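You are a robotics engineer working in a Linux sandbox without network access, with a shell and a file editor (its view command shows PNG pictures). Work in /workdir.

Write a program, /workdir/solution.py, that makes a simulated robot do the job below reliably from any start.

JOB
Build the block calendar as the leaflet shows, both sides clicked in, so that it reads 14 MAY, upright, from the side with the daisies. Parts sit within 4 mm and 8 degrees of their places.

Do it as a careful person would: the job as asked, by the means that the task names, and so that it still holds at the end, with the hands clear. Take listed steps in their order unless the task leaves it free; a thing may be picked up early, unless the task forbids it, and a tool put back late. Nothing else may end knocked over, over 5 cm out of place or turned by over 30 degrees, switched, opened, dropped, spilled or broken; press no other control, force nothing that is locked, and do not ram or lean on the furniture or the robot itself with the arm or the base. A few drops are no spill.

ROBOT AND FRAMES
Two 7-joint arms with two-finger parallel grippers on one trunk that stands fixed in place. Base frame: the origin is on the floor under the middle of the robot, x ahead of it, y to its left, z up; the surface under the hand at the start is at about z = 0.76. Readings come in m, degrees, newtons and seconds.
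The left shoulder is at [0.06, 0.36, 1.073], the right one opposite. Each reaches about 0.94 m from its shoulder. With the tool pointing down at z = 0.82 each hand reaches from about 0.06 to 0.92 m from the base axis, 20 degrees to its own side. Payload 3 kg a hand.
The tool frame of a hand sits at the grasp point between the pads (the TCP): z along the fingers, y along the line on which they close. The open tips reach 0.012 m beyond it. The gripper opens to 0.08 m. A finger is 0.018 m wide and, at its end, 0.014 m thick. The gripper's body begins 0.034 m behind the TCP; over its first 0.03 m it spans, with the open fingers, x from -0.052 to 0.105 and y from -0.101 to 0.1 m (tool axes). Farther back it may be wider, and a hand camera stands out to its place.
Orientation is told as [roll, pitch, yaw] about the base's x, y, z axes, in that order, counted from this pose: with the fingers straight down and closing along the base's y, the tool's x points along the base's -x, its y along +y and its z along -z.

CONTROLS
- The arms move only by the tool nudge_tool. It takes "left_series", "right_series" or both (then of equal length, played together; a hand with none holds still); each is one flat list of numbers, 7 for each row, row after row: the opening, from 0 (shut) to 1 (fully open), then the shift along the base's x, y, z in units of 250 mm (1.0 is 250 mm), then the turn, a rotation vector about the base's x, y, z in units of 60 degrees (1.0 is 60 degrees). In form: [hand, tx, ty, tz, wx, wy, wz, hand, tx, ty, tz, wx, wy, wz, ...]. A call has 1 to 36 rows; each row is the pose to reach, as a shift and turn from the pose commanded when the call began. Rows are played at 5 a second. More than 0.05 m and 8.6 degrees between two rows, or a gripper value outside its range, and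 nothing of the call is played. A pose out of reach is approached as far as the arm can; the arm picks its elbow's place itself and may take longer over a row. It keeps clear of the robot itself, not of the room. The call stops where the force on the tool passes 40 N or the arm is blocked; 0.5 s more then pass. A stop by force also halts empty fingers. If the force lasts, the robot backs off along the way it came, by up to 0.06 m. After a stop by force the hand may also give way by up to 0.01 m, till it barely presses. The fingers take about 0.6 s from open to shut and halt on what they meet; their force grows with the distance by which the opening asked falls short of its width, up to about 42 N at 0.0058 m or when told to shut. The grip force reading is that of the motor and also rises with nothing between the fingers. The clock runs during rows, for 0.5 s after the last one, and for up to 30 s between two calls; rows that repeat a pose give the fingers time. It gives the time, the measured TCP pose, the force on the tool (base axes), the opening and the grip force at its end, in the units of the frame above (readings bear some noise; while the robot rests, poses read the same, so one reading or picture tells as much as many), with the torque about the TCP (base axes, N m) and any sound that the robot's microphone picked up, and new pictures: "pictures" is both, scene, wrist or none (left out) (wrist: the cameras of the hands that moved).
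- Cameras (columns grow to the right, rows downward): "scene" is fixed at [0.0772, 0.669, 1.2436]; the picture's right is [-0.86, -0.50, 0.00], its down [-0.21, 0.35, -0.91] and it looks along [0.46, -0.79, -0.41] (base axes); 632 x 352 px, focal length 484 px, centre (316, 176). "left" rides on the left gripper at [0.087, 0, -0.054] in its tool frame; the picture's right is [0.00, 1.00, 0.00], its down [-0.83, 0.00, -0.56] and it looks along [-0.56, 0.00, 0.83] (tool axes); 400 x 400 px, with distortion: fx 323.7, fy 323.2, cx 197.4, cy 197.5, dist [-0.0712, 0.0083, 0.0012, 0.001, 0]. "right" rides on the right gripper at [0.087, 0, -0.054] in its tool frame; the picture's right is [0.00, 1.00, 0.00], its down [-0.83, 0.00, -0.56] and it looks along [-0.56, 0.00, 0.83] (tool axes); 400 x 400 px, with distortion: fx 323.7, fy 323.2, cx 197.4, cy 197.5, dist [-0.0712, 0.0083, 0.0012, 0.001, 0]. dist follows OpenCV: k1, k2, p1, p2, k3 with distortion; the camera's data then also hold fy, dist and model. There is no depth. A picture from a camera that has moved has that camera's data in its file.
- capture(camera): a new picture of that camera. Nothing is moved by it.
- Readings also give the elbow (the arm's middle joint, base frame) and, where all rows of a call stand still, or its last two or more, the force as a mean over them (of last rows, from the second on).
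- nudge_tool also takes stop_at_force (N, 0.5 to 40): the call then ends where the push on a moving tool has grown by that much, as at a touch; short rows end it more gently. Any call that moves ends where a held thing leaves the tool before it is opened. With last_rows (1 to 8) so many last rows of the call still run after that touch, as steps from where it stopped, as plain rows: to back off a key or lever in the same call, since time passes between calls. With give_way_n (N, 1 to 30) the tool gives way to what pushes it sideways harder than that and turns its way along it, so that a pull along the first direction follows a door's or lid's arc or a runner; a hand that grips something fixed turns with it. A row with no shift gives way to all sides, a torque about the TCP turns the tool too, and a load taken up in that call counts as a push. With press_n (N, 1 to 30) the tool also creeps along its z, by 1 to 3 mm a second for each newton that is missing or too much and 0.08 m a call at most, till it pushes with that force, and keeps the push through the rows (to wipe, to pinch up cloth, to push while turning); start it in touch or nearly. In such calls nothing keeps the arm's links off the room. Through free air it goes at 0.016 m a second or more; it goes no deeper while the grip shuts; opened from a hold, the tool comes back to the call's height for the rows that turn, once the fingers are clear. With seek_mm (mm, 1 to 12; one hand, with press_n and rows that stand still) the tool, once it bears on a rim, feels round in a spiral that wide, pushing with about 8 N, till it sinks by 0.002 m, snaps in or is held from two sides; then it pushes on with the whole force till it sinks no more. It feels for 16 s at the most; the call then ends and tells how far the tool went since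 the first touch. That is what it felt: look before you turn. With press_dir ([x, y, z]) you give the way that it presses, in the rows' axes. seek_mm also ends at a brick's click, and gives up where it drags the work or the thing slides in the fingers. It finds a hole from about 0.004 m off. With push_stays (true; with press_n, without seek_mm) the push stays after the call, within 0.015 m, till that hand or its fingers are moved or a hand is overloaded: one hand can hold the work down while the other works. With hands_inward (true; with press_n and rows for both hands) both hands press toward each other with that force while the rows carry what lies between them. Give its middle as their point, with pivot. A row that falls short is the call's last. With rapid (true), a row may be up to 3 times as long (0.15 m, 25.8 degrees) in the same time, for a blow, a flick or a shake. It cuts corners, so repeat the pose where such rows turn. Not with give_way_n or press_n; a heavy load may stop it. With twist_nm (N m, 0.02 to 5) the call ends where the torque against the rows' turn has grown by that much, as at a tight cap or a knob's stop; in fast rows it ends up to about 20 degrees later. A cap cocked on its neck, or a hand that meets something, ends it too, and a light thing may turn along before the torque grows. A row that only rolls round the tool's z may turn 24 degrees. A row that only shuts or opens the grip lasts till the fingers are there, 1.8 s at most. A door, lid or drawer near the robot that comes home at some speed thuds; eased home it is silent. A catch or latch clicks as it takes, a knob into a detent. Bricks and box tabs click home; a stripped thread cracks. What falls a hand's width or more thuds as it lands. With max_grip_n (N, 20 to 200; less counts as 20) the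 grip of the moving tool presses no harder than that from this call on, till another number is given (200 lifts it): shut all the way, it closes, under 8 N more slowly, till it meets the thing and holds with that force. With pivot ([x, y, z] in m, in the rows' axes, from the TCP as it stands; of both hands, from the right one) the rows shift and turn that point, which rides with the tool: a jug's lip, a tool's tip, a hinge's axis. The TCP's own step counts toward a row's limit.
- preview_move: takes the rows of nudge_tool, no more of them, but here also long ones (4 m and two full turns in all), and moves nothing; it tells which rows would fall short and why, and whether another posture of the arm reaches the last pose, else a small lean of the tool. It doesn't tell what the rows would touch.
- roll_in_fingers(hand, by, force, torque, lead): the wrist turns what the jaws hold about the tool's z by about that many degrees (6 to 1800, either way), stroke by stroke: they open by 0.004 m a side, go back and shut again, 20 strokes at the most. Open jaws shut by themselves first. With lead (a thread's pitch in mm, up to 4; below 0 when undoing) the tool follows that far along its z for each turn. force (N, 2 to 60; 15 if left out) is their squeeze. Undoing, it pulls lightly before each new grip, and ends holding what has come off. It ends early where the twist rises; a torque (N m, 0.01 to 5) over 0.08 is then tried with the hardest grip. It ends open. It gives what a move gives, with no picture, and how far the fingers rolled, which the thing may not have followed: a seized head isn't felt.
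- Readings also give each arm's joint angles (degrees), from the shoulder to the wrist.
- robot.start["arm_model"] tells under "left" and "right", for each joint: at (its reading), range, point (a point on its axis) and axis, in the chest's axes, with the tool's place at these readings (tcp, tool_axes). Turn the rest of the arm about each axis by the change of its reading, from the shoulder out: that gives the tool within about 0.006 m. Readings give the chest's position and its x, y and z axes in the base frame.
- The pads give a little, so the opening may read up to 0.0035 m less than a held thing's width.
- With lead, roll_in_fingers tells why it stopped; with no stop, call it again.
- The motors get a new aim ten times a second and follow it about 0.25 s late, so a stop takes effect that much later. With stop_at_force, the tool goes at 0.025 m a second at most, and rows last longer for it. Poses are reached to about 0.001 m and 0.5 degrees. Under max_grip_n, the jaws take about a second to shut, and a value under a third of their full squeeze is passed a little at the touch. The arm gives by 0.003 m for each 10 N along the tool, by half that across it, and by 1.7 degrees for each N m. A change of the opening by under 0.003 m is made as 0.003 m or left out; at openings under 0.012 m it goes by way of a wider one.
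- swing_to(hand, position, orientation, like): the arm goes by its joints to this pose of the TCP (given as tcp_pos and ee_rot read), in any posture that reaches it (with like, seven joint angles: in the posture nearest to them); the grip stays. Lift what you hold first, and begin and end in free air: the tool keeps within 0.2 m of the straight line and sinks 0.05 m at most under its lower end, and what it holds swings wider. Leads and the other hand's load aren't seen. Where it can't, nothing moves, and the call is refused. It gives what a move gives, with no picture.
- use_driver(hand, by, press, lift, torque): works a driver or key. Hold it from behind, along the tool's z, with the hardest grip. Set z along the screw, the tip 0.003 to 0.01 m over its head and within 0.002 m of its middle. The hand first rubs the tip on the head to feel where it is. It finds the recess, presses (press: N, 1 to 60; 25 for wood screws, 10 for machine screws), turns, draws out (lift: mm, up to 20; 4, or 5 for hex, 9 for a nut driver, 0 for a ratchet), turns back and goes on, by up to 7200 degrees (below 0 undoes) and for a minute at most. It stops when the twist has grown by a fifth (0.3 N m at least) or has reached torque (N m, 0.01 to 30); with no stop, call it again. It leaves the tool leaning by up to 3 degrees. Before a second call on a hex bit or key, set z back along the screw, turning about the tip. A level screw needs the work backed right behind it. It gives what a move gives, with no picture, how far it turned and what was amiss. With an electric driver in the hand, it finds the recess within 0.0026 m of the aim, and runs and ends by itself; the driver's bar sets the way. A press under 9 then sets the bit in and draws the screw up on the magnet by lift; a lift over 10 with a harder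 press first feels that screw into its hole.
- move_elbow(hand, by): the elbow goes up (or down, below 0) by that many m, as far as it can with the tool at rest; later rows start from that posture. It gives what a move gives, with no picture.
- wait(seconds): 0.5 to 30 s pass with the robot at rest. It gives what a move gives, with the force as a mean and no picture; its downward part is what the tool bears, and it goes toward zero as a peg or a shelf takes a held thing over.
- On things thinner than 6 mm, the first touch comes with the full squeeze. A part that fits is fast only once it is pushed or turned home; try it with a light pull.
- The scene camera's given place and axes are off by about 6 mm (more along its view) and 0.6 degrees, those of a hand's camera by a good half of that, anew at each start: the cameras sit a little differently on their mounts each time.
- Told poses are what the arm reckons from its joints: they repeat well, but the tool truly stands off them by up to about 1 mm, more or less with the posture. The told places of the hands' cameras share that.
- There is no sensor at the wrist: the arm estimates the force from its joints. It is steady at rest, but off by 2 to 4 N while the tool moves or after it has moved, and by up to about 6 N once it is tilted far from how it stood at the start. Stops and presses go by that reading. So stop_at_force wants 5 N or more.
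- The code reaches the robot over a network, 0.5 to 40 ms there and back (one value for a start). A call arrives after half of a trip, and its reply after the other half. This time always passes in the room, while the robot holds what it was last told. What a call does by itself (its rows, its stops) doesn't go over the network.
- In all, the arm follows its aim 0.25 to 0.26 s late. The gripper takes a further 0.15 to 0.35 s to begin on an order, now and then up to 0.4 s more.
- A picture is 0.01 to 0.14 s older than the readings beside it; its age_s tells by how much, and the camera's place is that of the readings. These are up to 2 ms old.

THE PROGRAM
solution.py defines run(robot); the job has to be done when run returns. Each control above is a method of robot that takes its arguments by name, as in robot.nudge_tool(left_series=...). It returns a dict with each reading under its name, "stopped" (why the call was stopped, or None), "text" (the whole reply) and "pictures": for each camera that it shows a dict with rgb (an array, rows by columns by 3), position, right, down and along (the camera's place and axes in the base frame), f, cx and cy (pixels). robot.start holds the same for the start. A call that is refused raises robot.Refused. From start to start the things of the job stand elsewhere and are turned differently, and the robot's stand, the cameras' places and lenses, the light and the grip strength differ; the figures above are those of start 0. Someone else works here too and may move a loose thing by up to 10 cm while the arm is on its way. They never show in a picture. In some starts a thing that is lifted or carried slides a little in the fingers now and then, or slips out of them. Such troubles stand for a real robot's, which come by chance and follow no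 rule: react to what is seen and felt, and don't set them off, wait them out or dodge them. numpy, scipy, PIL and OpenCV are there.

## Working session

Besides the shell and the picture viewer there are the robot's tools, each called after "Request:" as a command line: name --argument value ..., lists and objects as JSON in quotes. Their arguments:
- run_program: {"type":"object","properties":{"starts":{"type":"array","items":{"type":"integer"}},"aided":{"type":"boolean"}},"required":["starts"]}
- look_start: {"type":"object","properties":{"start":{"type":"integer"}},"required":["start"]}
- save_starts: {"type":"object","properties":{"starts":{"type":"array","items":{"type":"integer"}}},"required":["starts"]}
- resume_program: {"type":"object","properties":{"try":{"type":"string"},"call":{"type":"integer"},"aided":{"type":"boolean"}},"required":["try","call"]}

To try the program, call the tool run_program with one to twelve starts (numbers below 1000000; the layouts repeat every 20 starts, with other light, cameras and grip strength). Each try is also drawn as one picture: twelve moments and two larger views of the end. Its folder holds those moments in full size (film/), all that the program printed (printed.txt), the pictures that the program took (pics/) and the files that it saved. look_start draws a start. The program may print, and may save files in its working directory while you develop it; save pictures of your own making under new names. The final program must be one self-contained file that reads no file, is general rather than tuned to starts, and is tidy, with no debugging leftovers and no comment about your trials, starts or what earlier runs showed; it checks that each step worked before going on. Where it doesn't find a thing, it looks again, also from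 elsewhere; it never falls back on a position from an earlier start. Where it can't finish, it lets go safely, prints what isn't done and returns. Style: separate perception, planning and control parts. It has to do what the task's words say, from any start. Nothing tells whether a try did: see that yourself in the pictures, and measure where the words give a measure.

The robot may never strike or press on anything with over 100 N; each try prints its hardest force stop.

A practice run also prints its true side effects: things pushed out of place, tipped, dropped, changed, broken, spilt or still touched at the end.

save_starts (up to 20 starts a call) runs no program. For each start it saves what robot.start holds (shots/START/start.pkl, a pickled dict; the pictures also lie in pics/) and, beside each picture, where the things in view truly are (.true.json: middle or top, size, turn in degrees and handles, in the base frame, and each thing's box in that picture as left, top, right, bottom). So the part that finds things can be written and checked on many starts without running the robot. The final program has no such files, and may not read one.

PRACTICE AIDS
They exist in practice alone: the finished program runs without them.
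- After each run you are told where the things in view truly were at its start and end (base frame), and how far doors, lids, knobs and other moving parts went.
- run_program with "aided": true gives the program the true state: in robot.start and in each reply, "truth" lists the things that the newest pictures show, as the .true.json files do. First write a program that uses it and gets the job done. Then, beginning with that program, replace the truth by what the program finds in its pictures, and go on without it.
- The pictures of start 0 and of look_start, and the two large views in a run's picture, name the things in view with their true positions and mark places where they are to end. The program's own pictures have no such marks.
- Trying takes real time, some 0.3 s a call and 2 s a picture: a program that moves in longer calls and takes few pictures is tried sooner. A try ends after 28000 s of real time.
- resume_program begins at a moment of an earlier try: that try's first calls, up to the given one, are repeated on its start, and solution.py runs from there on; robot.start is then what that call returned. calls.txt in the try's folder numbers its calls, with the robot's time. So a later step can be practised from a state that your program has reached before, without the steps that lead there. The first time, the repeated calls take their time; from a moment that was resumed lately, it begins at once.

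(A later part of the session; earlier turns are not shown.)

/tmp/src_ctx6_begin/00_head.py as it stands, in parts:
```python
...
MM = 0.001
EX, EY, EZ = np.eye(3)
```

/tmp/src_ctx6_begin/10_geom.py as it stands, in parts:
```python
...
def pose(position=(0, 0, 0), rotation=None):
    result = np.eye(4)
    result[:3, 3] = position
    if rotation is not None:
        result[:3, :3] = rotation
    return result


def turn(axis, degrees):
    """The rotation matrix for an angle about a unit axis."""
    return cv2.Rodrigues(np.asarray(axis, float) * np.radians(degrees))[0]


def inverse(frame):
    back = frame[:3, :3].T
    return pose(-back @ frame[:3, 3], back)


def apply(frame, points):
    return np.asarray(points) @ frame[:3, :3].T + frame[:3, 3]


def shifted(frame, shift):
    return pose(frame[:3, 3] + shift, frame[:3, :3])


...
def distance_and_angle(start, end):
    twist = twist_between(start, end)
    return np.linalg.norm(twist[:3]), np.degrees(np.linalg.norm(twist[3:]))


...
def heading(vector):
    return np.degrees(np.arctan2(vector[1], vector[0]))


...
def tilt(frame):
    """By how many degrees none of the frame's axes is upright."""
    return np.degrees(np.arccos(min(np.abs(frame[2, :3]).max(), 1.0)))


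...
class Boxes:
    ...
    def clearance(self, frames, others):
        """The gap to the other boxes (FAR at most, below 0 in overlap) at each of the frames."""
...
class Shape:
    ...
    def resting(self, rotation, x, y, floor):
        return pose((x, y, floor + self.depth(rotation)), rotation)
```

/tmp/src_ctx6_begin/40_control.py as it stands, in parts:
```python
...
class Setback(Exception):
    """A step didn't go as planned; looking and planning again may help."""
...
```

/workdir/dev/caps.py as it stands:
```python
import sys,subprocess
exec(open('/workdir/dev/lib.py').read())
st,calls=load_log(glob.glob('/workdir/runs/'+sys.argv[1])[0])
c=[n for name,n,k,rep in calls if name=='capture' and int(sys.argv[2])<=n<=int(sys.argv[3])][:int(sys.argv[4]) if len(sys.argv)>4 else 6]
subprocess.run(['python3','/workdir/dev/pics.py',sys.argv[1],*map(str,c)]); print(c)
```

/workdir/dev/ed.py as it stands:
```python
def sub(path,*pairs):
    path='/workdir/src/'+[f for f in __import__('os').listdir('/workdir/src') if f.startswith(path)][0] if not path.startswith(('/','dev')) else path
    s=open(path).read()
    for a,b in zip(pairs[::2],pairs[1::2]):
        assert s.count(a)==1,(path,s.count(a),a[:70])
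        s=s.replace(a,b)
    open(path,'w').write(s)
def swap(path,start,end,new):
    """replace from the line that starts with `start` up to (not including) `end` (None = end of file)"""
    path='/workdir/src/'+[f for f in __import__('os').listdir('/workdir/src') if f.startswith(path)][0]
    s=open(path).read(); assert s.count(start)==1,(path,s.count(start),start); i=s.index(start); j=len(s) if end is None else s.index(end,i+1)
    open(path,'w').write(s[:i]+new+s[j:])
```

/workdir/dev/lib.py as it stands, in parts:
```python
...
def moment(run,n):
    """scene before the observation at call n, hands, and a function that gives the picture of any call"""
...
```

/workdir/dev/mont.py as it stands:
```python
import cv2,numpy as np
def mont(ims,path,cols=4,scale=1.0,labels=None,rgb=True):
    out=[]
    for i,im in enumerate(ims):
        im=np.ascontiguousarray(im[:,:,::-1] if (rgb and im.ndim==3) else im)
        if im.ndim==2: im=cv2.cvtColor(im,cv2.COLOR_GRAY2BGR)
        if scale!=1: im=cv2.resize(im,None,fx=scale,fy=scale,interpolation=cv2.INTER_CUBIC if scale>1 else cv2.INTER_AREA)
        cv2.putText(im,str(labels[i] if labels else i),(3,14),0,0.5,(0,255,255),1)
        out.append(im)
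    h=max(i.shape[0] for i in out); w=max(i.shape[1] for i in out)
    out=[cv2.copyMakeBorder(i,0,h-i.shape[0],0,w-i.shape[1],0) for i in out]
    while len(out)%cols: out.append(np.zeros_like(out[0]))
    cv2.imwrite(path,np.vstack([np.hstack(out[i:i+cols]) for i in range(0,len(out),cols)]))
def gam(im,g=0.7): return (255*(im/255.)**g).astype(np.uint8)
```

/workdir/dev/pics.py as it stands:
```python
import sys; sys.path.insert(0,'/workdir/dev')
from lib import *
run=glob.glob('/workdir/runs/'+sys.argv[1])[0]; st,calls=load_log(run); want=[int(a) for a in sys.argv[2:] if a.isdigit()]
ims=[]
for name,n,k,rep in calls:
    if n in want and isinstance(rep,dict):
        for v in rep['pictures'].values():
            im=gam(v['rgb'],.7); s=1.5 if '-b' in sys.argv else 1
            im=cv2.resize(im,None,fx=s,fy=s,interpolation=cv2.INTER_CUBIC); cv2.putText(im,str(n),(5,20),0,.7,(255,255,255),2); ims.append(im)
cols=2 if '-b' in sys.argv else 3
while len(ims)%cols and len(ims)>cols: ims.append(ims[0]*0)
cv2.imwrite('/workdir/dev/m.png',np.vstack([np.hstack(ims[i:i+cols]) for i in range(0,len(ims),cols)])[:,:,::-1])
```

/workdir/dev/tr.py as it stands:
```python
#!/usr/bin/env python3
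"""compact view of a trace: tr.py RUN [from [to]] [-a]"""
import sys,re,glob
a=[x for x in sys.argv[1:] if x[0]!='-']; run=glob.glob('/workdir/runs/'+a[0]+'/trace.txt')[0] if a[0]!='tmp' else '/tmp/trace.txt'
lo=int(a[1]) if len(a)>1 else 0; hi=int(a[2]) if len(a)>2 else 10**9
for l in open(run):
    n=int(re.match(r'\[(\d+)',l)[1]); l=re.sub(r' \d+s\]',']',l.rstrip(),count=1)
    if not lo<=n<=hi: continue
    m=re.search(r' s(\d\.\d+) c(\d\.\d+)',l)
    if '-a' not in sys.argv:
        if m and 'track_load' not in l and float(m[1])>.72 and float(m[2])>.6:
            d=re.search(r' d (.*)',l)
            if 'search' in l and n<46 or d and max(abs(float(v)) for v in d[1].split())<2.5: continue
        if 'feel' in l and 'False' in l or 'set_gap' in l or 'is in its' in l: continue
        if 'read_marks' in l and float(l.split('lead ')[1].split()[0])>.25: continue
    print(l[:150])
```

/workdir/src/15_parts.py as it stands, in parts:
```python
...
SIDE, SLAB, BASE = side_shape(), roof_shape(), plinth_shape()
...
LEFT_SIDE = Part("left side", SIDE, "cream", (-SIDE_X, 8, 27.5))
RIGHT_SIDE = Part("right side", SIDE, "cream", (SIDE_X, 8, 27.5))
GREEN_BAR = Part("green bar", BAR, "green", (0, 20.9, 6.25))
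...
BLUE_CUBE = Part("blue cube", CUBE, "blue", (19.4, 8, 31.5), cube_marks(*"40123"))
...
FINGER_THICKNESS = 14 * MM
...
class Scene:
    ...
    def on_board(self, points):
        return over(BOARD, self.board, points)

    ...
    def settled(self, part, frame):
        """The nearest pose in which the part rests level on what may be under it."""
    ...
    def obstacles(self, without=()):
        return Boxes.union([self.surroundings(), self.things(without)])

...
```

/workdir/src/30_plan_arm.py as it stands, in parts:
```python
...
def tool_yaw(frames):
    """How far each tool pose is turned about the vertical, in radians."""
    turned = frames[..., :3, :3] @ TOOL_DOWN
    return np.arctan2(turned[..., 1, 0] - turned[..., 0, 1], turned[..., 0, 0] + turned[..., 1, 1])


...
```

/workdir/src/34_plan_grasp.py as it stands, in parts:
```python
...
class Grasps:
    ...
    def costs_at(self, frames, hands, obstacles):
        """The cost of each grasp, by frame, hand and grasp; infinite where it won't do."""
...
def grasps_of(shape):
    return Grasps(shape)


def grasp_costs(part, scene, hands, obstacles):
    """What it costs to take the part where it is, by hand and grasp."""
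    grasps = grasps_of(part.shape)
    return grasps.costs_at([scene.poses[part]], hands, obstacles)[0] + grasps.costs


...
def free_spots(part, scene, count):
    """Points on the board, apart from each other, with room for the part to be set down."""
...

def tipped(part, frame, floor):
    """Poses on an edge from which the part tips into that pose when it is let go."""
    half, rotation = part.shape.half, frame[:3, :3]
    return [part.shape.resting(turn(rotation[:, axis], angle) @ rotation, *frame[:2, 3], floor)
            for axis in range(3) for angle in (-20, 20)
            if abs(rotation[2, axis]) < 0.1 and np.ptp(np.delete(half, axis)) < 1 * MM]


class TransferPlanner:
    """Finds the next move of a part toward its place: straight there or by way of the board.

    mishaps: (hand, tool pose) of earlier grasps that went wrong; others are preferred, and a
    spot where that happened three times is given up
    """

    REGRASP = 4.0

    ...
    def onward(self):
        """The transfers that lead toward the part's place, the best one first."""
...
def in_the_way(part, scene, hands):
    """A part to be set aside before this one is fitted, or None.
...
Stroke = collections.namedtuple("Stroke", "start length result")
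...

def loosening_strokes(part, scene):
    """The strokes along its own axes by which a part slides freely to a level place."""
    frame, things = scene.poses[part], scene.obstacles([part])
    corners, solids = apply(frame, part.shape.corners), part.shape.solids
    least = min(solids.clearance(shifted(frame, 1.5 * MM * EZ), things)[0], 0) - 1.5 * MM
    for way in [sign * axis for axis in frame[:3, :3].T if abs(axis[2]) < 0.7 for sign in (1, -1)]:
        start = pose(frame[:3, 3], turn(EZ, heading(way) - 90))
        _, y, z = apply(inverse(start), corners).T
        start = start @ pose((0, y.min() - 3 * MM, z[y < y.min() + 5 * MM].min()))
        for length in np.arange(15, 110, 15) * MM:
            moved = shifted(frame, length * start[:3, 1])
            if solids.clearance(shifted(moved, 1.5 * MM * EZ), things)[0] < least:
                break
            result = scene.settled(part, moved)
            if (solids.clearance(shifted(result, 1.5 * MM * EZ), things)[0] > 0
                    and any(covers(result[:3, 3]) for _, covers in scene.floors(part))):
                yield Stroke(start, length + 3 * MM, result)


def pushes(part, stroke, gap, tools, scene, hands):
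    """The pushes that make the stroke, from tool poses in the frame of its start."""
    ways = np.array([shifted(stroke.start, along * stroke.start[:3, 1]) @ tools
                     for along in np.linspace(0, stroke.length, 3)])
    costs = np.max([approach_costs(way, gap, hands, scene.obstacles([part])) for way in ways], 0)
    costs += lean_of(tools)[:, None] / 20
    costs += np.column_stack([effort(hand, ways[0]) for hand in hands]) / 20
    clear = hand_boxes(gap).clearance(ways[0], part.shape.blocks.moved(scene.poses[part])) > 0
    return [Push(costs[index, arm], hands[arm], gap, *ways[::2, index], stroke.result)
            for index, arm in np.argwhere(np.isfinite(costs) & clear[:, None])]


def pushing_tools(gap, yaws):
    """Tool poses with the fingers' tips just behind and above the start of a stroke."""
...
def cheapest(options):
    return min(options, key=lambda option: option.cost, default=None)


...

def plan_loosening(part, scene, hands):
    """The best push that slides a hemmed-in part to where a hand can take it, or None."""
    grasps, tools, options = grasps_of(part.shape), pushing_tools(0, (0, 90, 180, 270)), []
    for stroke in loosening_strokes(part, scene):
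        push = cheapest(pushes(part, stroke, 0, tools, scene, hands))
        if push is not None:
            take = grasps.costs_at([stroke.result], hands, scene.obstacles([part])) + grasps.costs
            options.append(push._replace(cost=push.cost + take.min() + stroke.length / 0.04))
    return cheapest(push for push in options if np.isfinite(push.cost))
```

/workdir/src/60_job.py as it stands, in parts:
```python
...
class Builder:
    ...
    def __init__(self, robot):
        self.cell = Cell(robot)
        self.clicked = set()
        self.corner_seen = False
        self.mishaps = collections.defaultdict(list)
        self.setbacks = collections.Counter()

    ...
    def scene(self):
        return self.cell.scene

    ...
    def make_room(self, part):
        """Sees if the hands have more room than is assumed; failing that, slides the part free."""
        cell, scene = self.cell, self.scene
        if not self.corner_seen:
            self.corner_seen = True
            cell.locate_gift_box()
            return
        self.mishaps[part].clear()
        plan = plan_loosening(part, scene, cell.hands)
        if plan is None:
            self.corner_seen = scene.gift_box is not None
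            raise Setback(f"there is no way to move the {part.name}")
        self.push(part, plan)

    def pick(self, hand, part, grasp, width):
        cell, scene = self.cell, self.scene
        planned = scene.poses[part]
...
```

Request:
run_program --starts '[21,22,26,32,30,25]' --aided true

```text
start 21: the program ran to its end; ended at 325 s after 106 calls; force stops 0; side effects: none; picture: runs/033_start21/film.png
truly, at the start (base frame, m): green month bar middle [0.644, -0.269, 0.772], turned 106.0 degrees; orange month bar middle [0.774, -0.223, 0.772], turned 69.0 degrees; yellow month bar middle [0.721, -0.116, 0.772], turned -140.0 degrees; pink date cube middle [0.7, 0.287, 0.785], turned -34.0 degrees; blue date cube middle [0.728, 0.118, 0.785], turned 49.0 degrees; calendar roof middle [0.625, 0.014, 0.771], turned -75.0 degrees; calendar side middle [0.765, 0.233, 0.809], turned -90.0 degrees; calendar side middle [0.765, 0.187, 0.809], turned -90.0 degrees; teal work board middle [0.695, 0.01, 0.77], turned -90.0 degrees; calendar plinth middle [0.727, 0.01, 0.78], turned -90.0 degrees; calendar leaflet middle [0.926, 0.009, 0.893], turned -90.0 degrees; lilac crystal pen middle [0.955, 0.348, 0.774], turned 85.0 degrees; white pencil middle [0.975, 0.336, 0.774], turned 83.0 degrees; lemon print bag clip middle [0.93, 0.433, 0.775], turned -69.0 degrees; teal highlighter middle [0.979, 0.379, 0.776], turned 82.0 degrees; black twin marker middle [0.986, 0.324, 0.775], turned 83.0 degrees
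truly, at the end (base frame, m): green month bar middle [0.644, -0.269, 0.772], turned 106.0 degrees; orange month bar middle [0.774, -0.223, 0.772], turned 69.0 degrees; yellow month bar middle [0.721, -0.116, 0.772], turned -140.0 degrees; blue date cube middle [0.728, 0.118, 0.785], turned 49.0 degrees; calendar roof middle [0.625, 0.014, 0.771], turned -75.0 degrees; calendar side middle [0.794, 0.121, 0.787], turned -103.0 degrees; calendar side middle [0.735, -0.033, 0.811], turned -90.0 degrees
truly, parts that move: lemon print bag clip lever turns from 0 (shut) to 20 (open) degrees: -0 at the start, -0 to -0 on the way, -0 at the end; label maker print key slides from 0 (shut) to 2 (open) mm: -0 at the start, -0 to -0 on the way, -0 at the end; label maker space key slides from 0 (shut) to 2 (open) mm: -0 at the start, -0 to -0 on the way, -0 at the end; top right drawer cabinet drawer slides from 0 (shut) to 315 (open) mm: 0 at the start, 0 to 0 on the way, 0 at the end; biscuit clip lever turns from 0 (shut) to 16 (open) degrees: -0 at the start, -0 to -0 on the way, -0 at the end; crystal pen top turns from 0 (shut) to 180 (open) degrees: -0 at the start, -0 to -0 on the way, -0 at the end; correction tape supply reel turns from 0 (shut) to 360 (open) degrees: -0 at the start, -0 to -0 on the way, -0 at the end; correction tape takeup reel turns from 0 (shut) to 360 (open) degrees: -0 at the start, -0 to -0 on the way, -0 at the end
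[105] Not finished, as there is no way to move the left side. Not in place: left side, green bar, orange bar, yellow bar, pink cube, blue cube, roof.

start 22: the program ran to its end; ended at 843 s after 414 calls; force stops 0; side effects: none; picture: runs/033_start22/film.png
truly, at the start (base frame, m): green month bar middle [0.749, -0.284, 0.772], turned 83.0 degrees; orange month bar middle [0.573, -0.041, 0.772], turned -29.0 degrees; yellow month bar middle [0.572, -0.196, 0.772], turned 115.0 degrees; pink date cube middle [0.632, -0.149, 0.785], turned 95.0 degrees; blue date cube middle [0.596, 0.227, 0.785], turned -105.0 degrees; calendar roof middle [0.581, -0.336, 0.771], turned -2.0 degrees; calendar side middle [0.715, 0.183, 0.809], turned -90.0 degrees; calendar side middle [0.715, 0.137, 0.809], turned -90.0 degrees; calendar plinth middle [0.677, -0.04, 0.78], turned -90.0 degrees; teal work board middle [0.645, -0.04, 0.77], turned -90.0 degrees
truly, at the end (base frame, m): green month bar middle [0.706, -0.037, 0.788], turned 91.0 degrees; orange month bar middle [0.693, -0.038, 0.788], turned -89.0 degrees; yellow month bar middle [0.68, -0.037, 0.788], turned -89.0 degrees; pink date cube middle [0.692, -0.018, 0.813], turned -89.0 degrees; blue date cube middle [0.694, -0.057, 0.813], turned -89.0 degrees; calendar roof middle [0.692, -0.038, 0.842], turned 91.0 degrees; calendar side middle [0.692, 0.005, 0.811], turned -89.0 degrees; calendar side middle [0.693, -0.081, 0.811], turned -89.0 degrees
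truly, parts that move: lemon print bag clip lever turns from 0 (shut) to 20 (open) degrees: -0 at the start, -0 to -0 on the way, -0 at the end; top right drawer cabinet drawer slides from 0 (shut) to 315 (open) mm: 0 at the start, 0 to 0 on the way, 0 at the end; second right drawer cabinet drawer slides from 0 (shut) to 315 (open) mm: 0 at the start, 0 to 0 on the way, 0 at the end; grey floral bag clip lever turns from 0 (shut) to 20 (open) degrees: -0 at the start, -0 to -0 on the way, -0 at the end; embosser lever turns from -22 (shut) to 2 (open) degrees: -22 at the start, -22 to -22 on the way, -22 at the end; biscuit clip lever turns from 0 (shut) to 16 (open) degrees: -0 at the start, -0 to -0 on the way, -0 at the end
[413] The calendar is built and reads 14 MAY.

start 26: the program ran to its end; ended at 636 s after 329 calls; force stops 0; side effects: none; picture: runs/033_start26/film.png
truly, at the start (base frame, m): green month bar middle [0.546, -0.272, 0.772], turned 71.0 degrees; orange month bar middle [0.616, -0.282, 0.772], turned -40.0 degrees; yellow month bar middle [0.62, -0.18, 0.772], turned -40.0 degrees; pink date cube middle [0.48, -0.217, 0.785], turned 91.0 degrees; blue date cube middle [0.481, 0.231, 0.785], turned 0.0 degrees; calendar roof middle [0.519, -0.006, 0.771], turned -114.0 degrees; calendar side middle [0.665, 0.183, 0.809], turned -90.0 degrees; calendar side middle [0.665, 0.137, 0.809], turned -90.0 degrees; calendar plinth middle [0.627, -0.04, 0.78], turned -90.0 degrees; teal work board middle [0.595, -0.04, 0.77], turned -90.0 degrees; long marker cap middle [0.821, 0.282, 0.775], turned 83.0 degrees; lemon print bag clip lever middle [0.828, 0.382, 0.781], turned to -0.0 degrees (shut 0.0, open 20.0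); lilac crystal pen middle [0.855, 0.298, 0.774], turned 85.0 degrees; white pencil middle [0.875, 0.287, 0.774], turned 83.0 degrees; lemon print bag clip middle [0.83, 0.383, 0.775], turned -69.0 degrees; calendar leaflet middle [0.826, -0.041, 0.893], turned -90.0 degrees
truly, at the end (base frame, m): pink date cube middle [0.635, -0.019, 0.813], turned -90.0 degrees; blue date cube middle [0.635, -0.058, 0.813], turned -90.0 degrees; calendar roof middle [0.636, -0.038, 0.842], turned -90.0 degrees; calendar side middle [0.636, 0.004, 0.811], turned -90.0 degrees
truly, parts that move: lemon print bag clip lever turns from 0 (shut) to 20 (open) degrees: -0 at the start, -0 to -0 on the way, -0 at the end; top right drawer cabinet drawer slides from 0 (shut) to 315 (open) mm: 0 at the start, 0 to 0 on the way, 0 at the end; embosser lever turns from -22 (shut) to 2 (open) degrees: -22 at the start, -22 to -22 on the way, -22 at the end; grey floral bag clip lever turns from 0 (shut) to 20 (open) degrees: -0 at the start, -0 to -0 on the way, -0 at the end; correction tape supply reel turns from 0 (shut) to 360 (open) degrees: -0 at the start, -0 to -0 on the way, -0 at the end; crystal pen top turns from 0 (shut) to 180 (open) degrees: -0 at the start, -0 to -0 on the way, -0 at the end
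[328] The calendar is built and reads 14 MAY.

start 32: the program ran to its end; ended at 253 s after 112 calls; force stops 0; side effects: none; picture: runs/033_start32/film.png
truly, at the start (base frame, m): green month bar middle [0.795, -0.183, 0.766], turned -88.0 degrees; orange month bar middle [0.56, 0.129, 0.772], turned 113.0 degrees; yellow month bar middle [0.668, -0.03, 0.772], turned -42.0 degrees; pink date cube middle [0.608, 0.367, 0.785], turned -92.0 degrees; blue date cube middle [0.703, 0.205, 0.785], turned -111.0 degrees; calendar roof middle [0.579, -0.19, 0.771], turned 98.0 degrees; calendar side middle [0.715, 0.333, 0.809], turned -90.0 degrees; calendar side middle [0.715, 0.287, 0.809], turned -90.0 degrees; box lid middle [0.87, -0.26, 0.857], turned -90.0 degrees; teal work board middle [0.645, 0.11, 0.77], turned -90.0 degrees; calendar plinth middle [0.677, 0.11, 0.78], turned -90.0 degrees; gift box middle [0.87, -0.26, 0.808], turned -90.0 degrees; long marker cap middle [0.871, 0.432, 0.775], turned 83.0 degrees
truly, at the end (base frame, m): green month bar middle [0.795, -0.183, 0.766], turned -88.0 degrees; orange month bar middle [0.56, 0.129, 0.772], turned 113.0 degrees; yellow month bar middle [0.668, -0.03, 0.772], turned -42.0 degrees; pink date cube middle [0.608, 0.367, 0.785], turned -92.0 degrees; blue date cube middle [0.703, 0.204, 0.785], turned -111.0 degrees; calendar roof middle [0.579, -0.19, 0.771], turned 98.0 degrees; calendar side middle [0.715, 0.333, 0.809], turned -90.0 degrees; calendar side middle [0.723, 0.261, 0.781], turned 90.0 degrees
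truly, parts that move: lemon print bag clip lever turns from 0 (shut) to 20 (open) degrees: -0 at the start, -0 to -0 on the way, -0 at the end; top right drawer cabinet drawer slides from 0 (shut) to 315 (open) mm: 0 at the start, 0 to 0 on the way, 0 at the end; embosser lever turns from -22 (shut) to 2 (open) degrees: -22 at the start, -22 to -22 on the way, -22 at the end; label maker print key slides from 0 (shut) to 2 (open) mm: -0 at the start, -0 to -0 on the way, -0 at the end
[111] Not finished, as there is no way to move the right side. Not in place: right side, left side, green bar, orange bar, yellow bar, pink cube, blue cube, roof.

start 30: the program ran to its end; ended at 1200 s after 629 calls; force stops 0; side effects: cal pink on the floor; picture: runs/033_start30/film.png
truly, at the start (base frame, m): green month bar middle [0.695, -0.359, 0.772], turned -56.0 degrees; orange month bar middle [0.59, -0.115, 0.772], turned -93.0 degrees; yellow month bar middle [0.717, -0.249, 0.772], turned -153.0 degrees; pink date cube middle [0.59, 0.049, 0.785], turned -73.0 degrees; blue date cube middle [0.646, -0.069, 0.785], turned 151.0 degrees; calendar roof middle [0.609, -0.277, 0.771], turned 105.0 degrees; calendar side middle [0.765, 0.133, 0.809], turned -90.0 degrees; calendar side middle [0.765, 0.087, 0.809], turned -90.0 degrees; teal work board middle [0.695, -0.09, 0.77], turned -90.0 degrees; calendar plinth middle [0.727, -0.09, 0.78], turned -90.0 degrees
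truly, at the end (base frame, m): green month bar middle [0.751, -0.091, 0.788], turned 90.0 degrees; orange month bar middle [0.739, -0.091, 0.788], turned -90.0 degrees; yellow month bar middle [0.726, -0.093, 0.788], turned -90.0 degrees; pink date cube middle [0.234, 0.157, 0.019], turned 150.0 degrees; blue date cube middle [0.635, -0.002, 0.785], turned 144.0 degrees; calendar roof middle [0.609, -0.277, 0.771], turned 105.0 degrees; calendar side middle [0.739, -0.049, 0.811], turned -90.0 degrees; calendar side middle [0.739, -0.135, 0.811], turned -90.0 degrees
truly, parts that move: lemon print bag clip lever turns from 0 (shut) to 20 (open) degrees: -0 at the start, -0 to -0 on the way, -0 at the end; top right drawer cabinet drawer slides from 0 (shut) to 315 (open) mm: 0 at the start, 0 to 0 on the way, 0 at the end; grey floral bag clip lever turns from 0 (shut) to 20 (open) degrees: -0 at the start, -0 to -0 on the way, -0 at the end; embosser lever turns from -22 (shut) to 2 (open) degrees: -22 at the start, -22 to -22 on the way, -22 at the end; second right drawer cabinet drawer slides from 0 (shut) to 315 (open) mm: 0 at the start, 0 to 0 on the way, 0 at the end
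[628] Not finished, as the pink cube isn't in sight. Not in place: pink cube, blue cube, roof.

start 25: the program ran to its end; ended at 664 s after 343 calls; force stops 0; side effects: none; picture: runs/033_start25/film.png
truly, at the start (base frame, m): green month bar middle [0.683, -0.141, 0.772], turned 38.0 degrees; orange month bar middle [0.615, -0.052, 0.772], turned -32.0 degrees; yellow month bar middle [0.695, -0.055, 0.772], turned 60.0 degrees; pink date cube middle [0.647, 0.417, 0.785], turned -12.0 degrees; blue date cube middle [0.659, 0.284, 0.785], turned -15.0 degrees; calendar roof middle [0.59, 0.075, 0.771], turned -88.0 degrees; calendar side middle [0.765, 0.333, 0.809], turned -90.0 degrees; calendar side middle [0.765, 0.287, 0.809], turned -90.0 degrees; box lid middle [0.92, -0.26, 0.857], turned -90.0 degrees; teal work board middle [0.695, 0.11, 0.77], turned -90.0 degrees; calendar plinth middle [0.727, 0.11, 0.78], turned -90.0 degrees; gift box middle [0.92, -0.26, 0.808], turned -90.0 degrees
truly, at the end (base frame, m): yellow month bar middle [0.723, 0.111, 0.788], turned -90.0 degrees; pink date cube middle [0.734, 0.13, 0.813], turned -90.0 degrees; blue date cube middle [0.733, 0.092, 0.813], turned -90.0 degrees; calendar roof middle [0.735, 0.11, 0.842], turned -90.0 degrees; calendar side middle [0.735, 0.153, 0.811], turned -90.0 degrees; calendar side middle [0.735, 0.067, 0.811], turned -89.0 degrees
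truly, parts that move: lemon print bag clip lever turns from 0 (shut) to 20 (open) degrees: -0 at the start, -0 to -0 on the way, -0 at the end; label maker print key slides from 0 (shut) to 2 (open) mm: -0 at the start, -0 to -0 on the way, -0 at the end; top right drawer cabinet drawer slides from 0 (shut) to 315 (open) mm: 0 at the start, 0 to 0 on the way, 0 at the end; grey floral bag clip lever turns from 0 (shut) to 20 (open) degrees: -0 at the start, -0 to -0 on the way, -0 at the end; biscuit clip lever turns from 0 (shut) to 16 (open) degrees: -0 at the start, -0 to -0 on the way, -0 at the end; embosser lever turns from -22 (shut) to 2 (open) degrees: -22 at the start, -22 to -22 on the way, -22 at the end
[342] The calendar is built and reads 14 MAY.
```

```bash
cd /workdir; python3 dev/sum.py '033*' | cut -c1-600
```

```text
033_start32 112 |  yell 141.0/48 pink 251.4/-2 blue 118.3/-21 cale 326.0/8 | *62 right side slip; 78 there is no way to move right side x12; 111 Not finished, as there is no way to move right side. Not in place: right side, left side, green bar, orange bar, yellow bar, pink cube, blue cube, roof; 
033_start21 106 |  yell 127.1/-50 pink 261.5/56 blue 130.7/139 cale 131.0/15 | *79 left side slip; 94 there is no way to move left side x12; 105 Not finished, as there is no way to move left side. Not in place: left side, green bar, orange bar, yellow bar, pink cube, blue cube, roof; 
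033_start26 329 |  yell 0.7/0 pink 1.3/0 blue 1.2/0 cale 1.0/0 | *83 left side slip; *183 yellow bar slip; *253 blue cube slip; 320 calendar doesn't look as leaflet shows; 
033_start25 343 |  yell 1.1/0 pink 1.3/0 blue 2.5/0 cale 0.0/0 | *80 left side slip; 120 fingers didn't close on green bar; *173 orange bar slip; *259 pink cube slip; *298 blue cube slip; 
033_start22 414 |  yell 1.3/0 pink 0.9/0 blue 0.9/0 cale 1.0/0 | *58 right side slip; 129 green bar isn't where it was; 139 green bar slip; *186 orange bar slip; *252 yellow bar slip; *301 pink cube slip; *338 blue cube slip; *389 roof slip; 
033_start30 629 |  yell 1.2/0 pink 969.0/-120 blue 153.6/-126 cale 237.0/15 | 107 fingers didn't close on green bar; *148 blue cube slip; *244 pink cube slip; 282 pink cube isn't in sight x12; 628 Not finished, as pink cube isn't in sight. Not in place: pink cube, blue cube, roof; 
```

```bash
cd /workdir; python3 dev/tr.py 033_start30 225 262 | cut -c1-190; python3 dev/tr.py 033_start32 60 82 | cut -c1-190;  python3 dev/tr.py 033_start21 76 96 | cut -c1-190; python3 dev/caps.py 033_start32 64 80 3; cp dev/m.png dev/m0.png; python3 dev/caps.py 033_start21 82 96 3; python3 -c "
import cv2,numpy as np
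cv2.imwrite('/workdir/dev/m.png',np.vstack([cv2.imread('/workdir/dev/m0.png'),cv2.imread('/workdir/dev/m.png')]))"
```

```text
[230] sits yellow bar True off 0.8 -0.1 0.0 -0.0 0.0 -0.0
[232] sits pink cube False off -121.7 -147.9 -28.3 -0.1 0.2 16.9
[232] TRANSFER pink cube right w38 [ 0.  0. 11.] [0.589 0.048 0.796] yaw 107 tilt 8 -> [ 0.737 -0.074  0.824] yaw 90 tilt 8 True
[244] CHAOS dropped pink cube travel [ 0.737 -0.074  0.927]
[244] >> Trying again: the pink cube slipped out of the fingers.
[247] track pink cube s0.57 c0.14 v0.94 n29 d 3.1 6.6 -0.2 0.1 0.0 1.9
[248] search roof s0.56 c0.40 v0.96 n47 dbt0.00 at [ 0.732 -0.089  0.841]
[248] track pink cube s0.69 c0.29 v0.38 n15 d 7.0 2.6 -0.2 -8.4 4.5 1.6
[250] track pink cube s0.62 c0.09 v0.90 n20 d 4.4 -0.6 20.1 -0.0 0.0 -0.8
[250] track pink cube s0.46 c0.14 v0.77 n29 d 1.4 6.3 19.9 -1.1 -1.7 0.0
[250] track pink cube s0.45 c0.10 v0.87 n34 d 3.3 0.8 19.9 -0.0 0.0 -0.5
[250] search_tumbled pink cube s0.45 c0.10 v0.87 n34 dbt0.27 n=2 at [ 0.707 -0.119  0.8  ] tilt 0 d 3.3 0.8 19.9 -0.0 0.0 -0.5
[252] track pink cube s0.49 c0.07 v0.87 n29 d 6.1 -2.6 20.2 0.0 0.1 -0.6
[262] search roof s0.58 c0.36 v0.93 n37 dbt0.00 at [ 0.732 -0.091  0.84 ]
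[62] CHAOS dropped right side rise [0.714 0.288 0.873]
[62] >> Trying again: the right side slipped out of the fingers.
[66] track right side s0.41 c0.90 v0.95 n12 d 0.2 3.8 0.0 -0.0 0.0 5.6
[66] search right side s0.68 c0.94 v1.00 n22 dbt0.26 at [0.722 0.268 0.784]
[68] track right side s0.26 c0.58 v1.00 n29 d 3.9 -0.6 -10.8 -0.0 -0.0 -3.2
[68] search right side s0.59 c0.80 v0.92 n24 dbt0.11 at [0.74  0.256 0.769]
[68] track right side s0.27 c0.55 v0.97 n51 d 3.5 -3.9 -10.8 0.0 -0.1 3.2
[68] search_tumbled right side s0.91 c0.92 v1.00 n56 dbt0.10 n=2 at [0.723 0.263 0.781] tilt 17 d -1.8 14.3 0.9 14.0 11.7 -80.6
[68] sits right side False off -194.9 37.4 -27.3 -6.1 106.5 8.3
[73] search_gift_box s0.53 c0.78 v1.00 n136 at (array([ 0.869 , -0.2591,  0.858 ]), np.float64(89.67047503517551))
[78] sits right side False off -194.7 37.6 -27.7 -5.4 106.5 8.3
[78] >> Trying again: there is no way to move the right side.
[81] sits right side False off -194.3 38.1 -28.1 -5.3 106.4 8.0
[81] >> Trying again: there is no way to move the right side.
[79] CHAOS dropped left side travel [0.738 0.066 0.9  ]
[79] >> Trying again: the left side slipped out of the fingers.
[83] search roof s0.64 c0.82 v0.53 n29 dbt0.25 at [0.702 0.043 0.799]
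[83] track left side s0.38 c0.64 v1.00 n24 d 6.1 0.5 -0.1 0.0 -0.0 0.3
[83] search left side s0.62 c0.75 v0.62 n13 dbt0.15 at [0.763 0.198 0.784]
[85] track left side s0.57 c0.78 v1.00 n26 d 3.3 6.9 -10.9 -0.0 0.0 -6.8
[85] search left side s0.61 c0.76 v1.00 n27 dbt0.04 at [0.792 0.139 0.77 ]
[87] track left side s0.31 c0.34 v1.00 n25 d 3.0 -0.9 -0.0 0.0 -0.0 -3.5
[87] search left side s0.60 c0.93 v0.84 n35 dbt0.31 at [0.76  0.21  0.784]
[87] track left side s0.31 c0.54 v1.00 n52 d -0.0 1.8 -0.1 0.1 -0.1 -6.7
[87] search_tumbled left side s0.90 c0.89 v1.00 n59 dbt0.05 n=2 at [0.793 0.121 0.787] tilt 0 d 1.0 -12.1 16.9 -88.4 15.7 -5.1
[87] sits left side False off -69.2 56.8 -22.6 -89.5 10.4 -10.1
[92] search_gift_box s0.59 c0.74 v1.00 n142 at (array([ 0.9218, -0.3611,  0.8591]), np.float64(0.24032916190871098))
[94] sits left side False off -68.6 57.1 -22.7 -89.6 10.4 -10.5
[94] >> Trying again: there is no way to move the left side.
[95] sits left side False off -68.6 57.0 -22.6 -89.5 10.4 -10.5
[95] >> Trying again: there is no way to move the left side.
[96] sits left side False off -68.6 57.1 -22.7 -89.5 10.5 -10.5
[96] >> Trying again: there is no way to move the left side.
[66, 68, 71]
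[83, 85, 87]
```

View /workdir/dev/m.png

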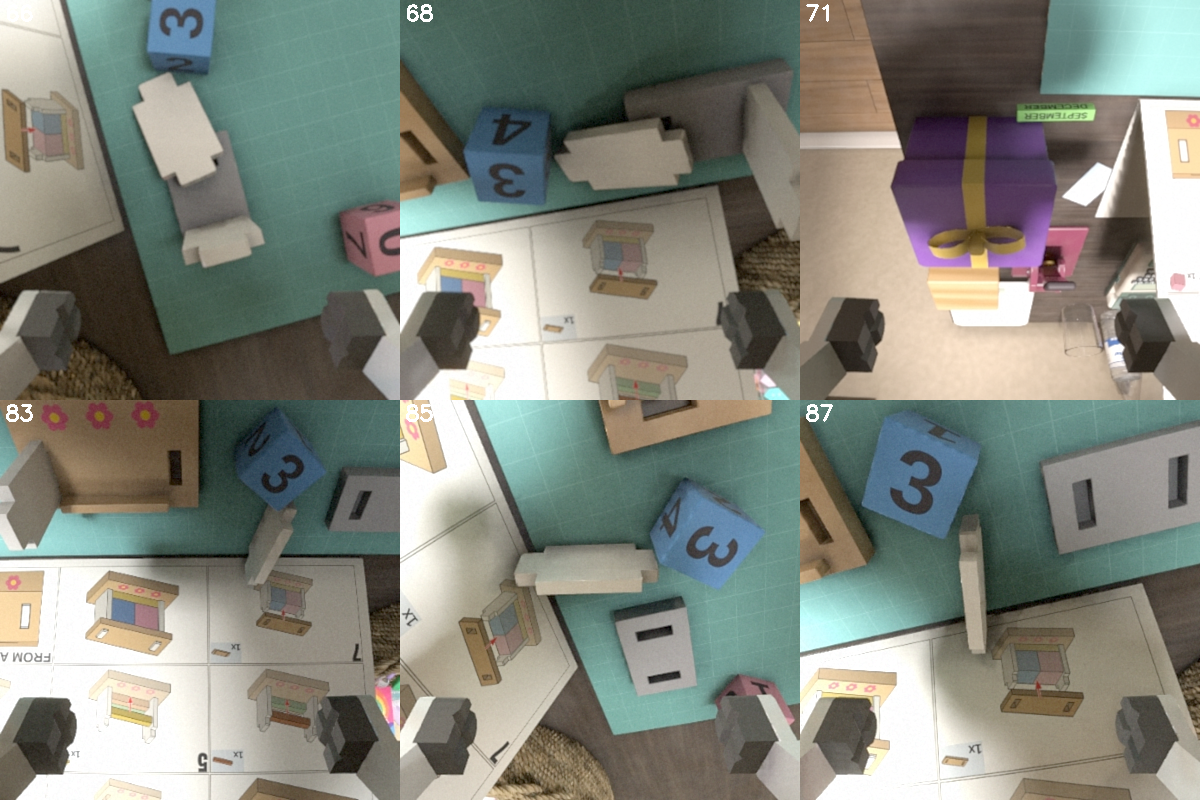

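```bash
cd /workdir; cat > /tmp/c11.py <<'EOF'
exec(open('/workdir/dev/lib.py').read())
d=lambda T:'%s yaw %.0f tilt %.0f'%(T[:3,3].round(3),np.degrees(tool_yaw(T)),np.degrees(np.arccos(-T[2,2])))
for run,n,part in (('033_start32',81,RIGHT_SIDE),('033_start21',96,LEFT_SIDE)):
    sc,H,pic=moment(run,n); g=grasps_of(SIDE); print(run, sc.poses[part].round(2)[:3])
    for wo in ([],[BLUE_CUBE],[LEFT_SIDE,RIGHT_SIDE],[BLUE_CUBE,LEFT_SIDE,RIGHT_SIDE]):
        c=grasp_costs(part,sc,H,sc.obstacles([part]+wo)); h,k=np.unravel_index(c.argmin(),c.shape)
        print('  ',[p.name for p in wo],'%.1f'%c.min(),np.isfinite(c).sum(),g.widths[k],d(sc.poses[part]@g.tools[k]))
    print('   in way',in_the_way(part,sc,H),'onward',len(TransferPlanner(part,sc,H).onward()))
    tools=pushing_tools(0,(0,90,180,270))
    for s in loosening_strokes(part,sc): print('    ',s.start[:3,1].round(1),round(s.length,3),len(pushes(part,s,0,tools,sc,H)),(g.costs_at([s.result],H,sc.obstacles([part]))+g.costs).min())
EOF
python3 /tmp/c11.py
```

```text
033_start32 [[-0.02  0.99  0.15  0.72]
 [ 0.29  0.15 -0.94  0.26]
 [-0.96  0.03 -0.29  0.78]]
   [] inf 0 0.042 [0.725 0.249 0.779] yaw 101 tilt 107
   ['blue cube'] inf 0 0.042 [0.725 0.249 0.779] yaw 101 tilt 107
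   ['left side', 'right side'] inf 0 0.042 [0.725 0.249 0.779] yaw 101 tilt 107
   ['blue cube', 'left side', 'right side'] inf 0 0.042 [0.725 0.249 0.779] yaw 101 tilt 107
   in way None onward 0
     [-0.2  1.   0. ] 0.018 0 inf
033_start21 [[-0.23  0.    0.97  0.79]
 [-0.97  0.   -0.23  0.12]
 [-0.   -1.    0.    0.79]]
   [] 0.6 138 0.008199999999999999 [0.793 0.121 0.798] yaw -14 tilt 8
   ['blue cube'] 0.6 268 0.008199999999999999 [0.793 0.121 0.798] yaw -14 tilt 8
   ['left side', 'right side'] 0.6 138 0.008199999999999999 [0.793 0.121 0.798] yaw -14 tilt 8
   ['blue cube', 'left side', 'right side'] 0.6 268 0.008199999999999999 [0.793 0.121 0.798] yaw -14 tilt 8
   in way None onward 0
     [-0.2 -1.   0. ] 0.033 0 0.4385964912280701
     [-0.2 -1.   0. ] 0.048 0 0.9796013742789886
     [0.2 1.  0. ] 0.018 0 0.5897076040610931
```

```bash
cd /workdir; cat > dev/slips.py <<'EOF'
import pickle,glob,os,re,sys,numpy as np
for run in sorted(glob.glob('/workdir/runs/'+sys.argv[1])):
    if not os.path.exists(run+'/trace.txt'): continue
    T=open(run+'/trace.txt').read(); chaos={int(m) for m in re.findall(r'\[(\d+) \d+s\] CHAOS',T)}
    f=open(run+'/log.pkl','rb'); pickle.load(f); C=[]
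    try:
        while True: C.append(pickle.load(f))
    except EOFError: pass
    for m in re.finditer(r'\[(\d+) \d+s\] >> Trying again: the (.*) slipped',T):
        n=int(m[1])
        if any(0<=n-c<3 for c in chaos): continue
        name,_,k,rep=[c for c in C if c[1]<=n and c[0]=='nudge_tool'][-1]; h='left' if 'left_series' in k else 'right'
        g=[c for c in C if c[1]<n and c[0]=='nudge_tool' and h+'_series' in c[2] and c[2][h+'_series'][0]>0][-1]
        g2=[c for c in C if c[1]==g[1]+2][0][3]
        p=np.array(rep[h+'_tcp_pos']); q=np.array(g2[h+'_tcp_pos'])
        print(os.path.basename(run),n,m[2],'calls since grip',n-g[1]-2,'t %.1f'%(rep['t']-g2['t']),'rise %.0f away %.0f'%((p-q)[2]*1000,np.linalg.norm((p-q)[:2])*1000),'z',p[2],(rep['stopped'] or '')[:16],len(k[h+'_series'])//7)
EOF
python3 dev/slips.py '0[23]*'
```

```text
020_start2 116 green bar calls since grip 1 t 1.5 rise 23 away 0 z 0.8043 stopped in row 6 6
022_start19 231 pink cube calls since grip 1 t 1.5 rise 40 away 1 z 0.8721 stopped in row 6 10
022_start2 260 roof calls since grip 2 t 5.7 rise 119 away 213 z 0.899 stopped in row 1 29
022_start2 272 roof calls since grip 1 t 1.7 rise 24 away 1 z 0.8044 stopped in row 6 6
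024_start0 119 left side calls since grip 2 t 3.6 rise 26 away 74 z 0.8593 stopped in row 8 15
024_start18 258 blue cube calls since grip 2 t 3.4 rise 113 away 0 z 0.9085 stopped in row 7 28
026_start5 199 pink cube calls since grip 2 t 3.1 rise 90 away 2 z 0.8854 stopped in row 5 28
026_start5 270 roof calls since grip 1 t 1.5 rise 24 away 0 z 0.8043 stopped in row 6 6
026_start7 196 yellow bar calls since grip 2 t 3.1 rise 77 away 1 z 0.8579 stopped in row 4 31
026_start7 307 roof calls since grip 1 t 1.9 rise 25 away 1 z 0.804 stopped in row 6 6
026_start7 323 roof calls since grip 2 t 6.7 rise 95 away 174 z 0.8745 stopped in row 2 22
027_start11 238 pink cube calls since grip 2 t 3.3 rise 94 away 1 z 0.8905 stopped in row 4 32
027_start11 293 roof calls since grip 1 t 1.7 rise 38 away 0 z 0.8187 stopped in row 7 8
027_start9 79 left side calls since grip 2 t 4.0 rise 42 away 81 z 0.8761 stopped in row 8 15
027_start9 183 orange bar calls since grip 1 t 1.5 rise 33 away 0 z 0.8146 stopped in row 6 8
027_start9 287 blue cube calls since grip 1 t 1.4 rise 31 away 1 z 0.826 stopped in row 6 8
028_start11 80 left side calls since grip 1 t 1.7 rise 36 away 1 z 0.8693 stopped in row 7 8
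028_start11 324 pink cube calls since grip 2 t 3.6 rise 102 away 0 z 0.8987 stopped in row 5 23
028_start5 131 left side calls since grip 1 t 2.0 rise 40 away 0 z 0.8725 stopped in row 8 8
028_start5 191 green bar calls since grip 2 t 3.4 rise 104 away 1 z 0.8849 stopped in row 5 20
028_start5 206 green bar calls since grip 2 t 3.8 rise 107 away 4 z 0.8875 stopped in row 6 29
028_start5 286 yellow bar calls since grip 2 t 3.2 rise 93 away 1 z 0.874 stopped in row 4 8
028_start7 159 orange bar calls since grip 2 t 3.2 rise 74 away 1 z 0.8553 stopped in row 3 30
029_start23 155 left side calls since grip 1 t 1.9 rise 38 away 1 z 0.8367 stopped in row 8 8
029_start24 358 roof calls since grip 1 t 1.9 rise 40 away 0 z 0.8204 stopped in row 8 8
029_start28 304 pink cube calls since grip 1 t 2.1 rise 40 away 1 z 0.8361  8
029_start28 436 roof calls since grip 2 t 3.6 rise 128 away 1 z 0.9084 stopped in row 6 26
031_start23 72 left side calls since grip 1 t 1.6 rise 35 away 0 z 0.8166 stopped in row 7 8
033_start22 139 green bar calls since grip 1 t 1.6 rise 35 away 0 z 0.8189 stopped in row 6 8
```

```bash
cd /workdir; cat > /tmp/e17.py <<'EOF'
exec(open('/workdir/dev/ed.py').read())
swap('34_','def tipped(','class TransferPlanner','''def tipped(part, frame, floor):
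    """Poses on an edge from which the part tips into that pose when it is let go."""
    half, rotation = part.shape.half, frame[:3, :3]
    angle = 70 if part.shape in (SIDE, SLAB) else 20
    return [part.shape.resting(turn(rotation[:, axis], sign * angle) @ rotation, *frame[:2, 3], floor)
            for axis in range(3) for sign in (-1, 1)
            if abs(rotation[2, axis]) < 0.1 and half[axis] == half.max()]


''')
swap('34_','def loosening_strokes(','def pushes(','''def loosening_strokes(part, scene):
    """The strokes along its own axes by which a part can be slid; it may graze things then."""
    shape, frame, obstacles = part.shape, scene.poses[part], scene.obstacles([part])
    outline = apply(frame, np.linspace(*shape.edges.swapaxes(0, 1), 15).reshape(-1, 3))

    def space(frame):
        return shape.solids.clearance(shifted(frame, 1.5 * MM * EZ), obstacles)[0]

    for way in [sign * axis for axis in frame[:3, :3].T if abs(axis[2]) < 0.7 for sign in (1, -1)]:
        middle, starts = pose(frame[:3, 3], turn(EZ, heading(way) - 90)), []
        x, y, z = apply(inverse(middle), outline).T
        for aside in (0, 0.55 * x.min(), 0.55 * x.max()):
            met = np.abs(x - aside) < FINGER_THICKNESS
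            rear = y[met].min()
            starts.append(middle @ pose((aside, rear - 3 * MM, z[met & (y < rear + 5 * MM)].min())))
        for length in np.arange(15, 110, 15) * MM:
            moved = shifted(frame, length * middle[:3, 1])
            if (space(moved) < min(space(frame), 0) - 2 * MM - 0.15 * length
                    or scene.on_board(moved[:3, 3]) != scene.on_board(frame[:3, 3])):
                break
            level = scene.settled(part, moved)
            yield from (Stroke(start, length + 3 * MM, level if space(level) > 0 else moved)
                        for start in starts)


''')
swap('34_','def plan_loosening(',None,'''def plan_loosening(part, scene, hands, earlier):
    """The best push that slides a hemmed-in part toward where a hand can take it, or None.

    earlier: the pushes made so far; others are preferred
    """
    grasps, tools, options = grasps_of(part.shape), pushing_tools(0, (0, 90, 180, 270)), []
    spots = np.reshape(free_spots(part, scene, 4), (-1, 3))
    for stroke in loosening_strokes(part, scene):
        push = cheapest(pushes(part, stroke, 0, tools, scene, hands))
        if push is not None:
            take = grasps.costs_at([stroke.result], hands, scene.obstacles([part])) + grasps.costs
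            to_go = np.linalg.norm(spots - stroke.result[:3, 3], axis=1).min(initial=1.0)
            off_middle = abs(apply(inverse(stroke.start), stroke.result[:3, 3])[0])
            repeats = sum(distance_and_angle(push.start, old.start)[0] < 7 * MM for old in earlier)
            options.append(push._replace(cost=push.cost + min(take.min(), 20) + 20 * repeats
                                         + (stroke.length + 2 * to_go + 5 * off_middle) / 0.04))
    return cheapest(options)
''')
sub('60_','''        plan = plan_loosening(part, scene, cell.hands)
''','''        plan = plan_loosening(part, scene, cell.hands, self.loosenings)
''','''            raise Setback(f"there is no way to move the {part.name}")
        self.push(part, plan)
''','''            raise Setback(f"there is no way to move the {part.name}")
        self.loosenings.append(plan)
        self.push(part, plan)
        raise Setback(f"the {part.name} had to be slid free")
''','''        self.corner_seen = False
''','''        self.corner_seen = False
        self.loosenings = []
''')
EOF
python3 /tmp/e17.py; cat > /tmp/c11.py <<'EOF'
exec(open('/workdir/dev/lib.py').read())
d=lambda T:'%s yaw %.0f tilt %.0f'%(T[:3,3].round(3),np.degrees(tool_yaw(T)),np.degrees(np.arccos(-T[2,2])))
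for run,n,part in (('033_start32',81,RIGHT_SIDE),('033_start21',96,LEFT_SIDE),('029_start23',168,LEFT_SIDE),('026_start12',111,GREEN_BAR)):
    sc,H,pic=moment(run,n); print(run)
    t=time.time(); o=TransferPlanner(part,sc,H).onward(); print('  onward',len(o),'%.1fs'%(time.time()-t),o and (d(sc.poses[part]@o[0].grasp),d(o[0].target@o[0].grasp),tilt(o[0].target)))
    E=[]
    for i in range(2):
        t=time.time(); p=plan_loosening(part,sc,H,E); print('  ',p and ('%.1f'%p.cost,p.hand.name,d(p.start),((p.end-p.start)[:3,3]*1000).round()),'%.1fs'%(time.time()-t)); E+=[p]*bool(p)
EOF
python3 /tmp/c11.py
```

```text
033_start32
  onward 0 0.5s []
   ('30.5', 'left', '[0.685 0.259 0.789] yaw -82 tilt 8', array([18.,  3.,  0.])) 0.6s
   ('31.5', 'left', '[0.682 0.278 0.796] yaw -82 tilt 0', array([18.,  3.,  0.])) 0.6s
033_start21
  onward 40 12.5s ('[0.793 0.121 0.798] yaw -14 tilt 8', '[ 0.616 -0.156  0.798] yaw 179 tilt 21', np.float64(20.00000000000001))
   None 1.0s
   None 1.1s
029_start23
  onward 80 9.8s ('[0.672 0.166 0.796] yaw -92 tilt 0', '[0.603 0.2   0.78 ] yaw 180 tilt 0', np.float64(0.0))
   ('15.2', 'left', '[0.672 0.178 0.797] yaw -92 tilt 0', array([ -0., -18.,   0.])) 2.2s
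   ('16.6', 'left', '[0.661 0.179 0.797] yaw -92 tilt 0', array([ -0., -18.,   0.])) 2.2s
026_start12
  onward 80 15.2s ('[ 0.788 -0.182  0.779] yaw -179 tilt 44', '[ 0.563 -0.039  0.787] yaw 180 tilt 24', np.float64(19.999999999999993))
   ('29.1', 'right', '[ 0.786 -0.127  0.775] yaw -179 tilt 30', array([  0., -18.,   0.])) 2.1s
   ('49.1', 'right', '[ 0.786 -0.127  0.775] yaw -179 tilt 30', array([  0., -18.,   0.])) 2.2s
```

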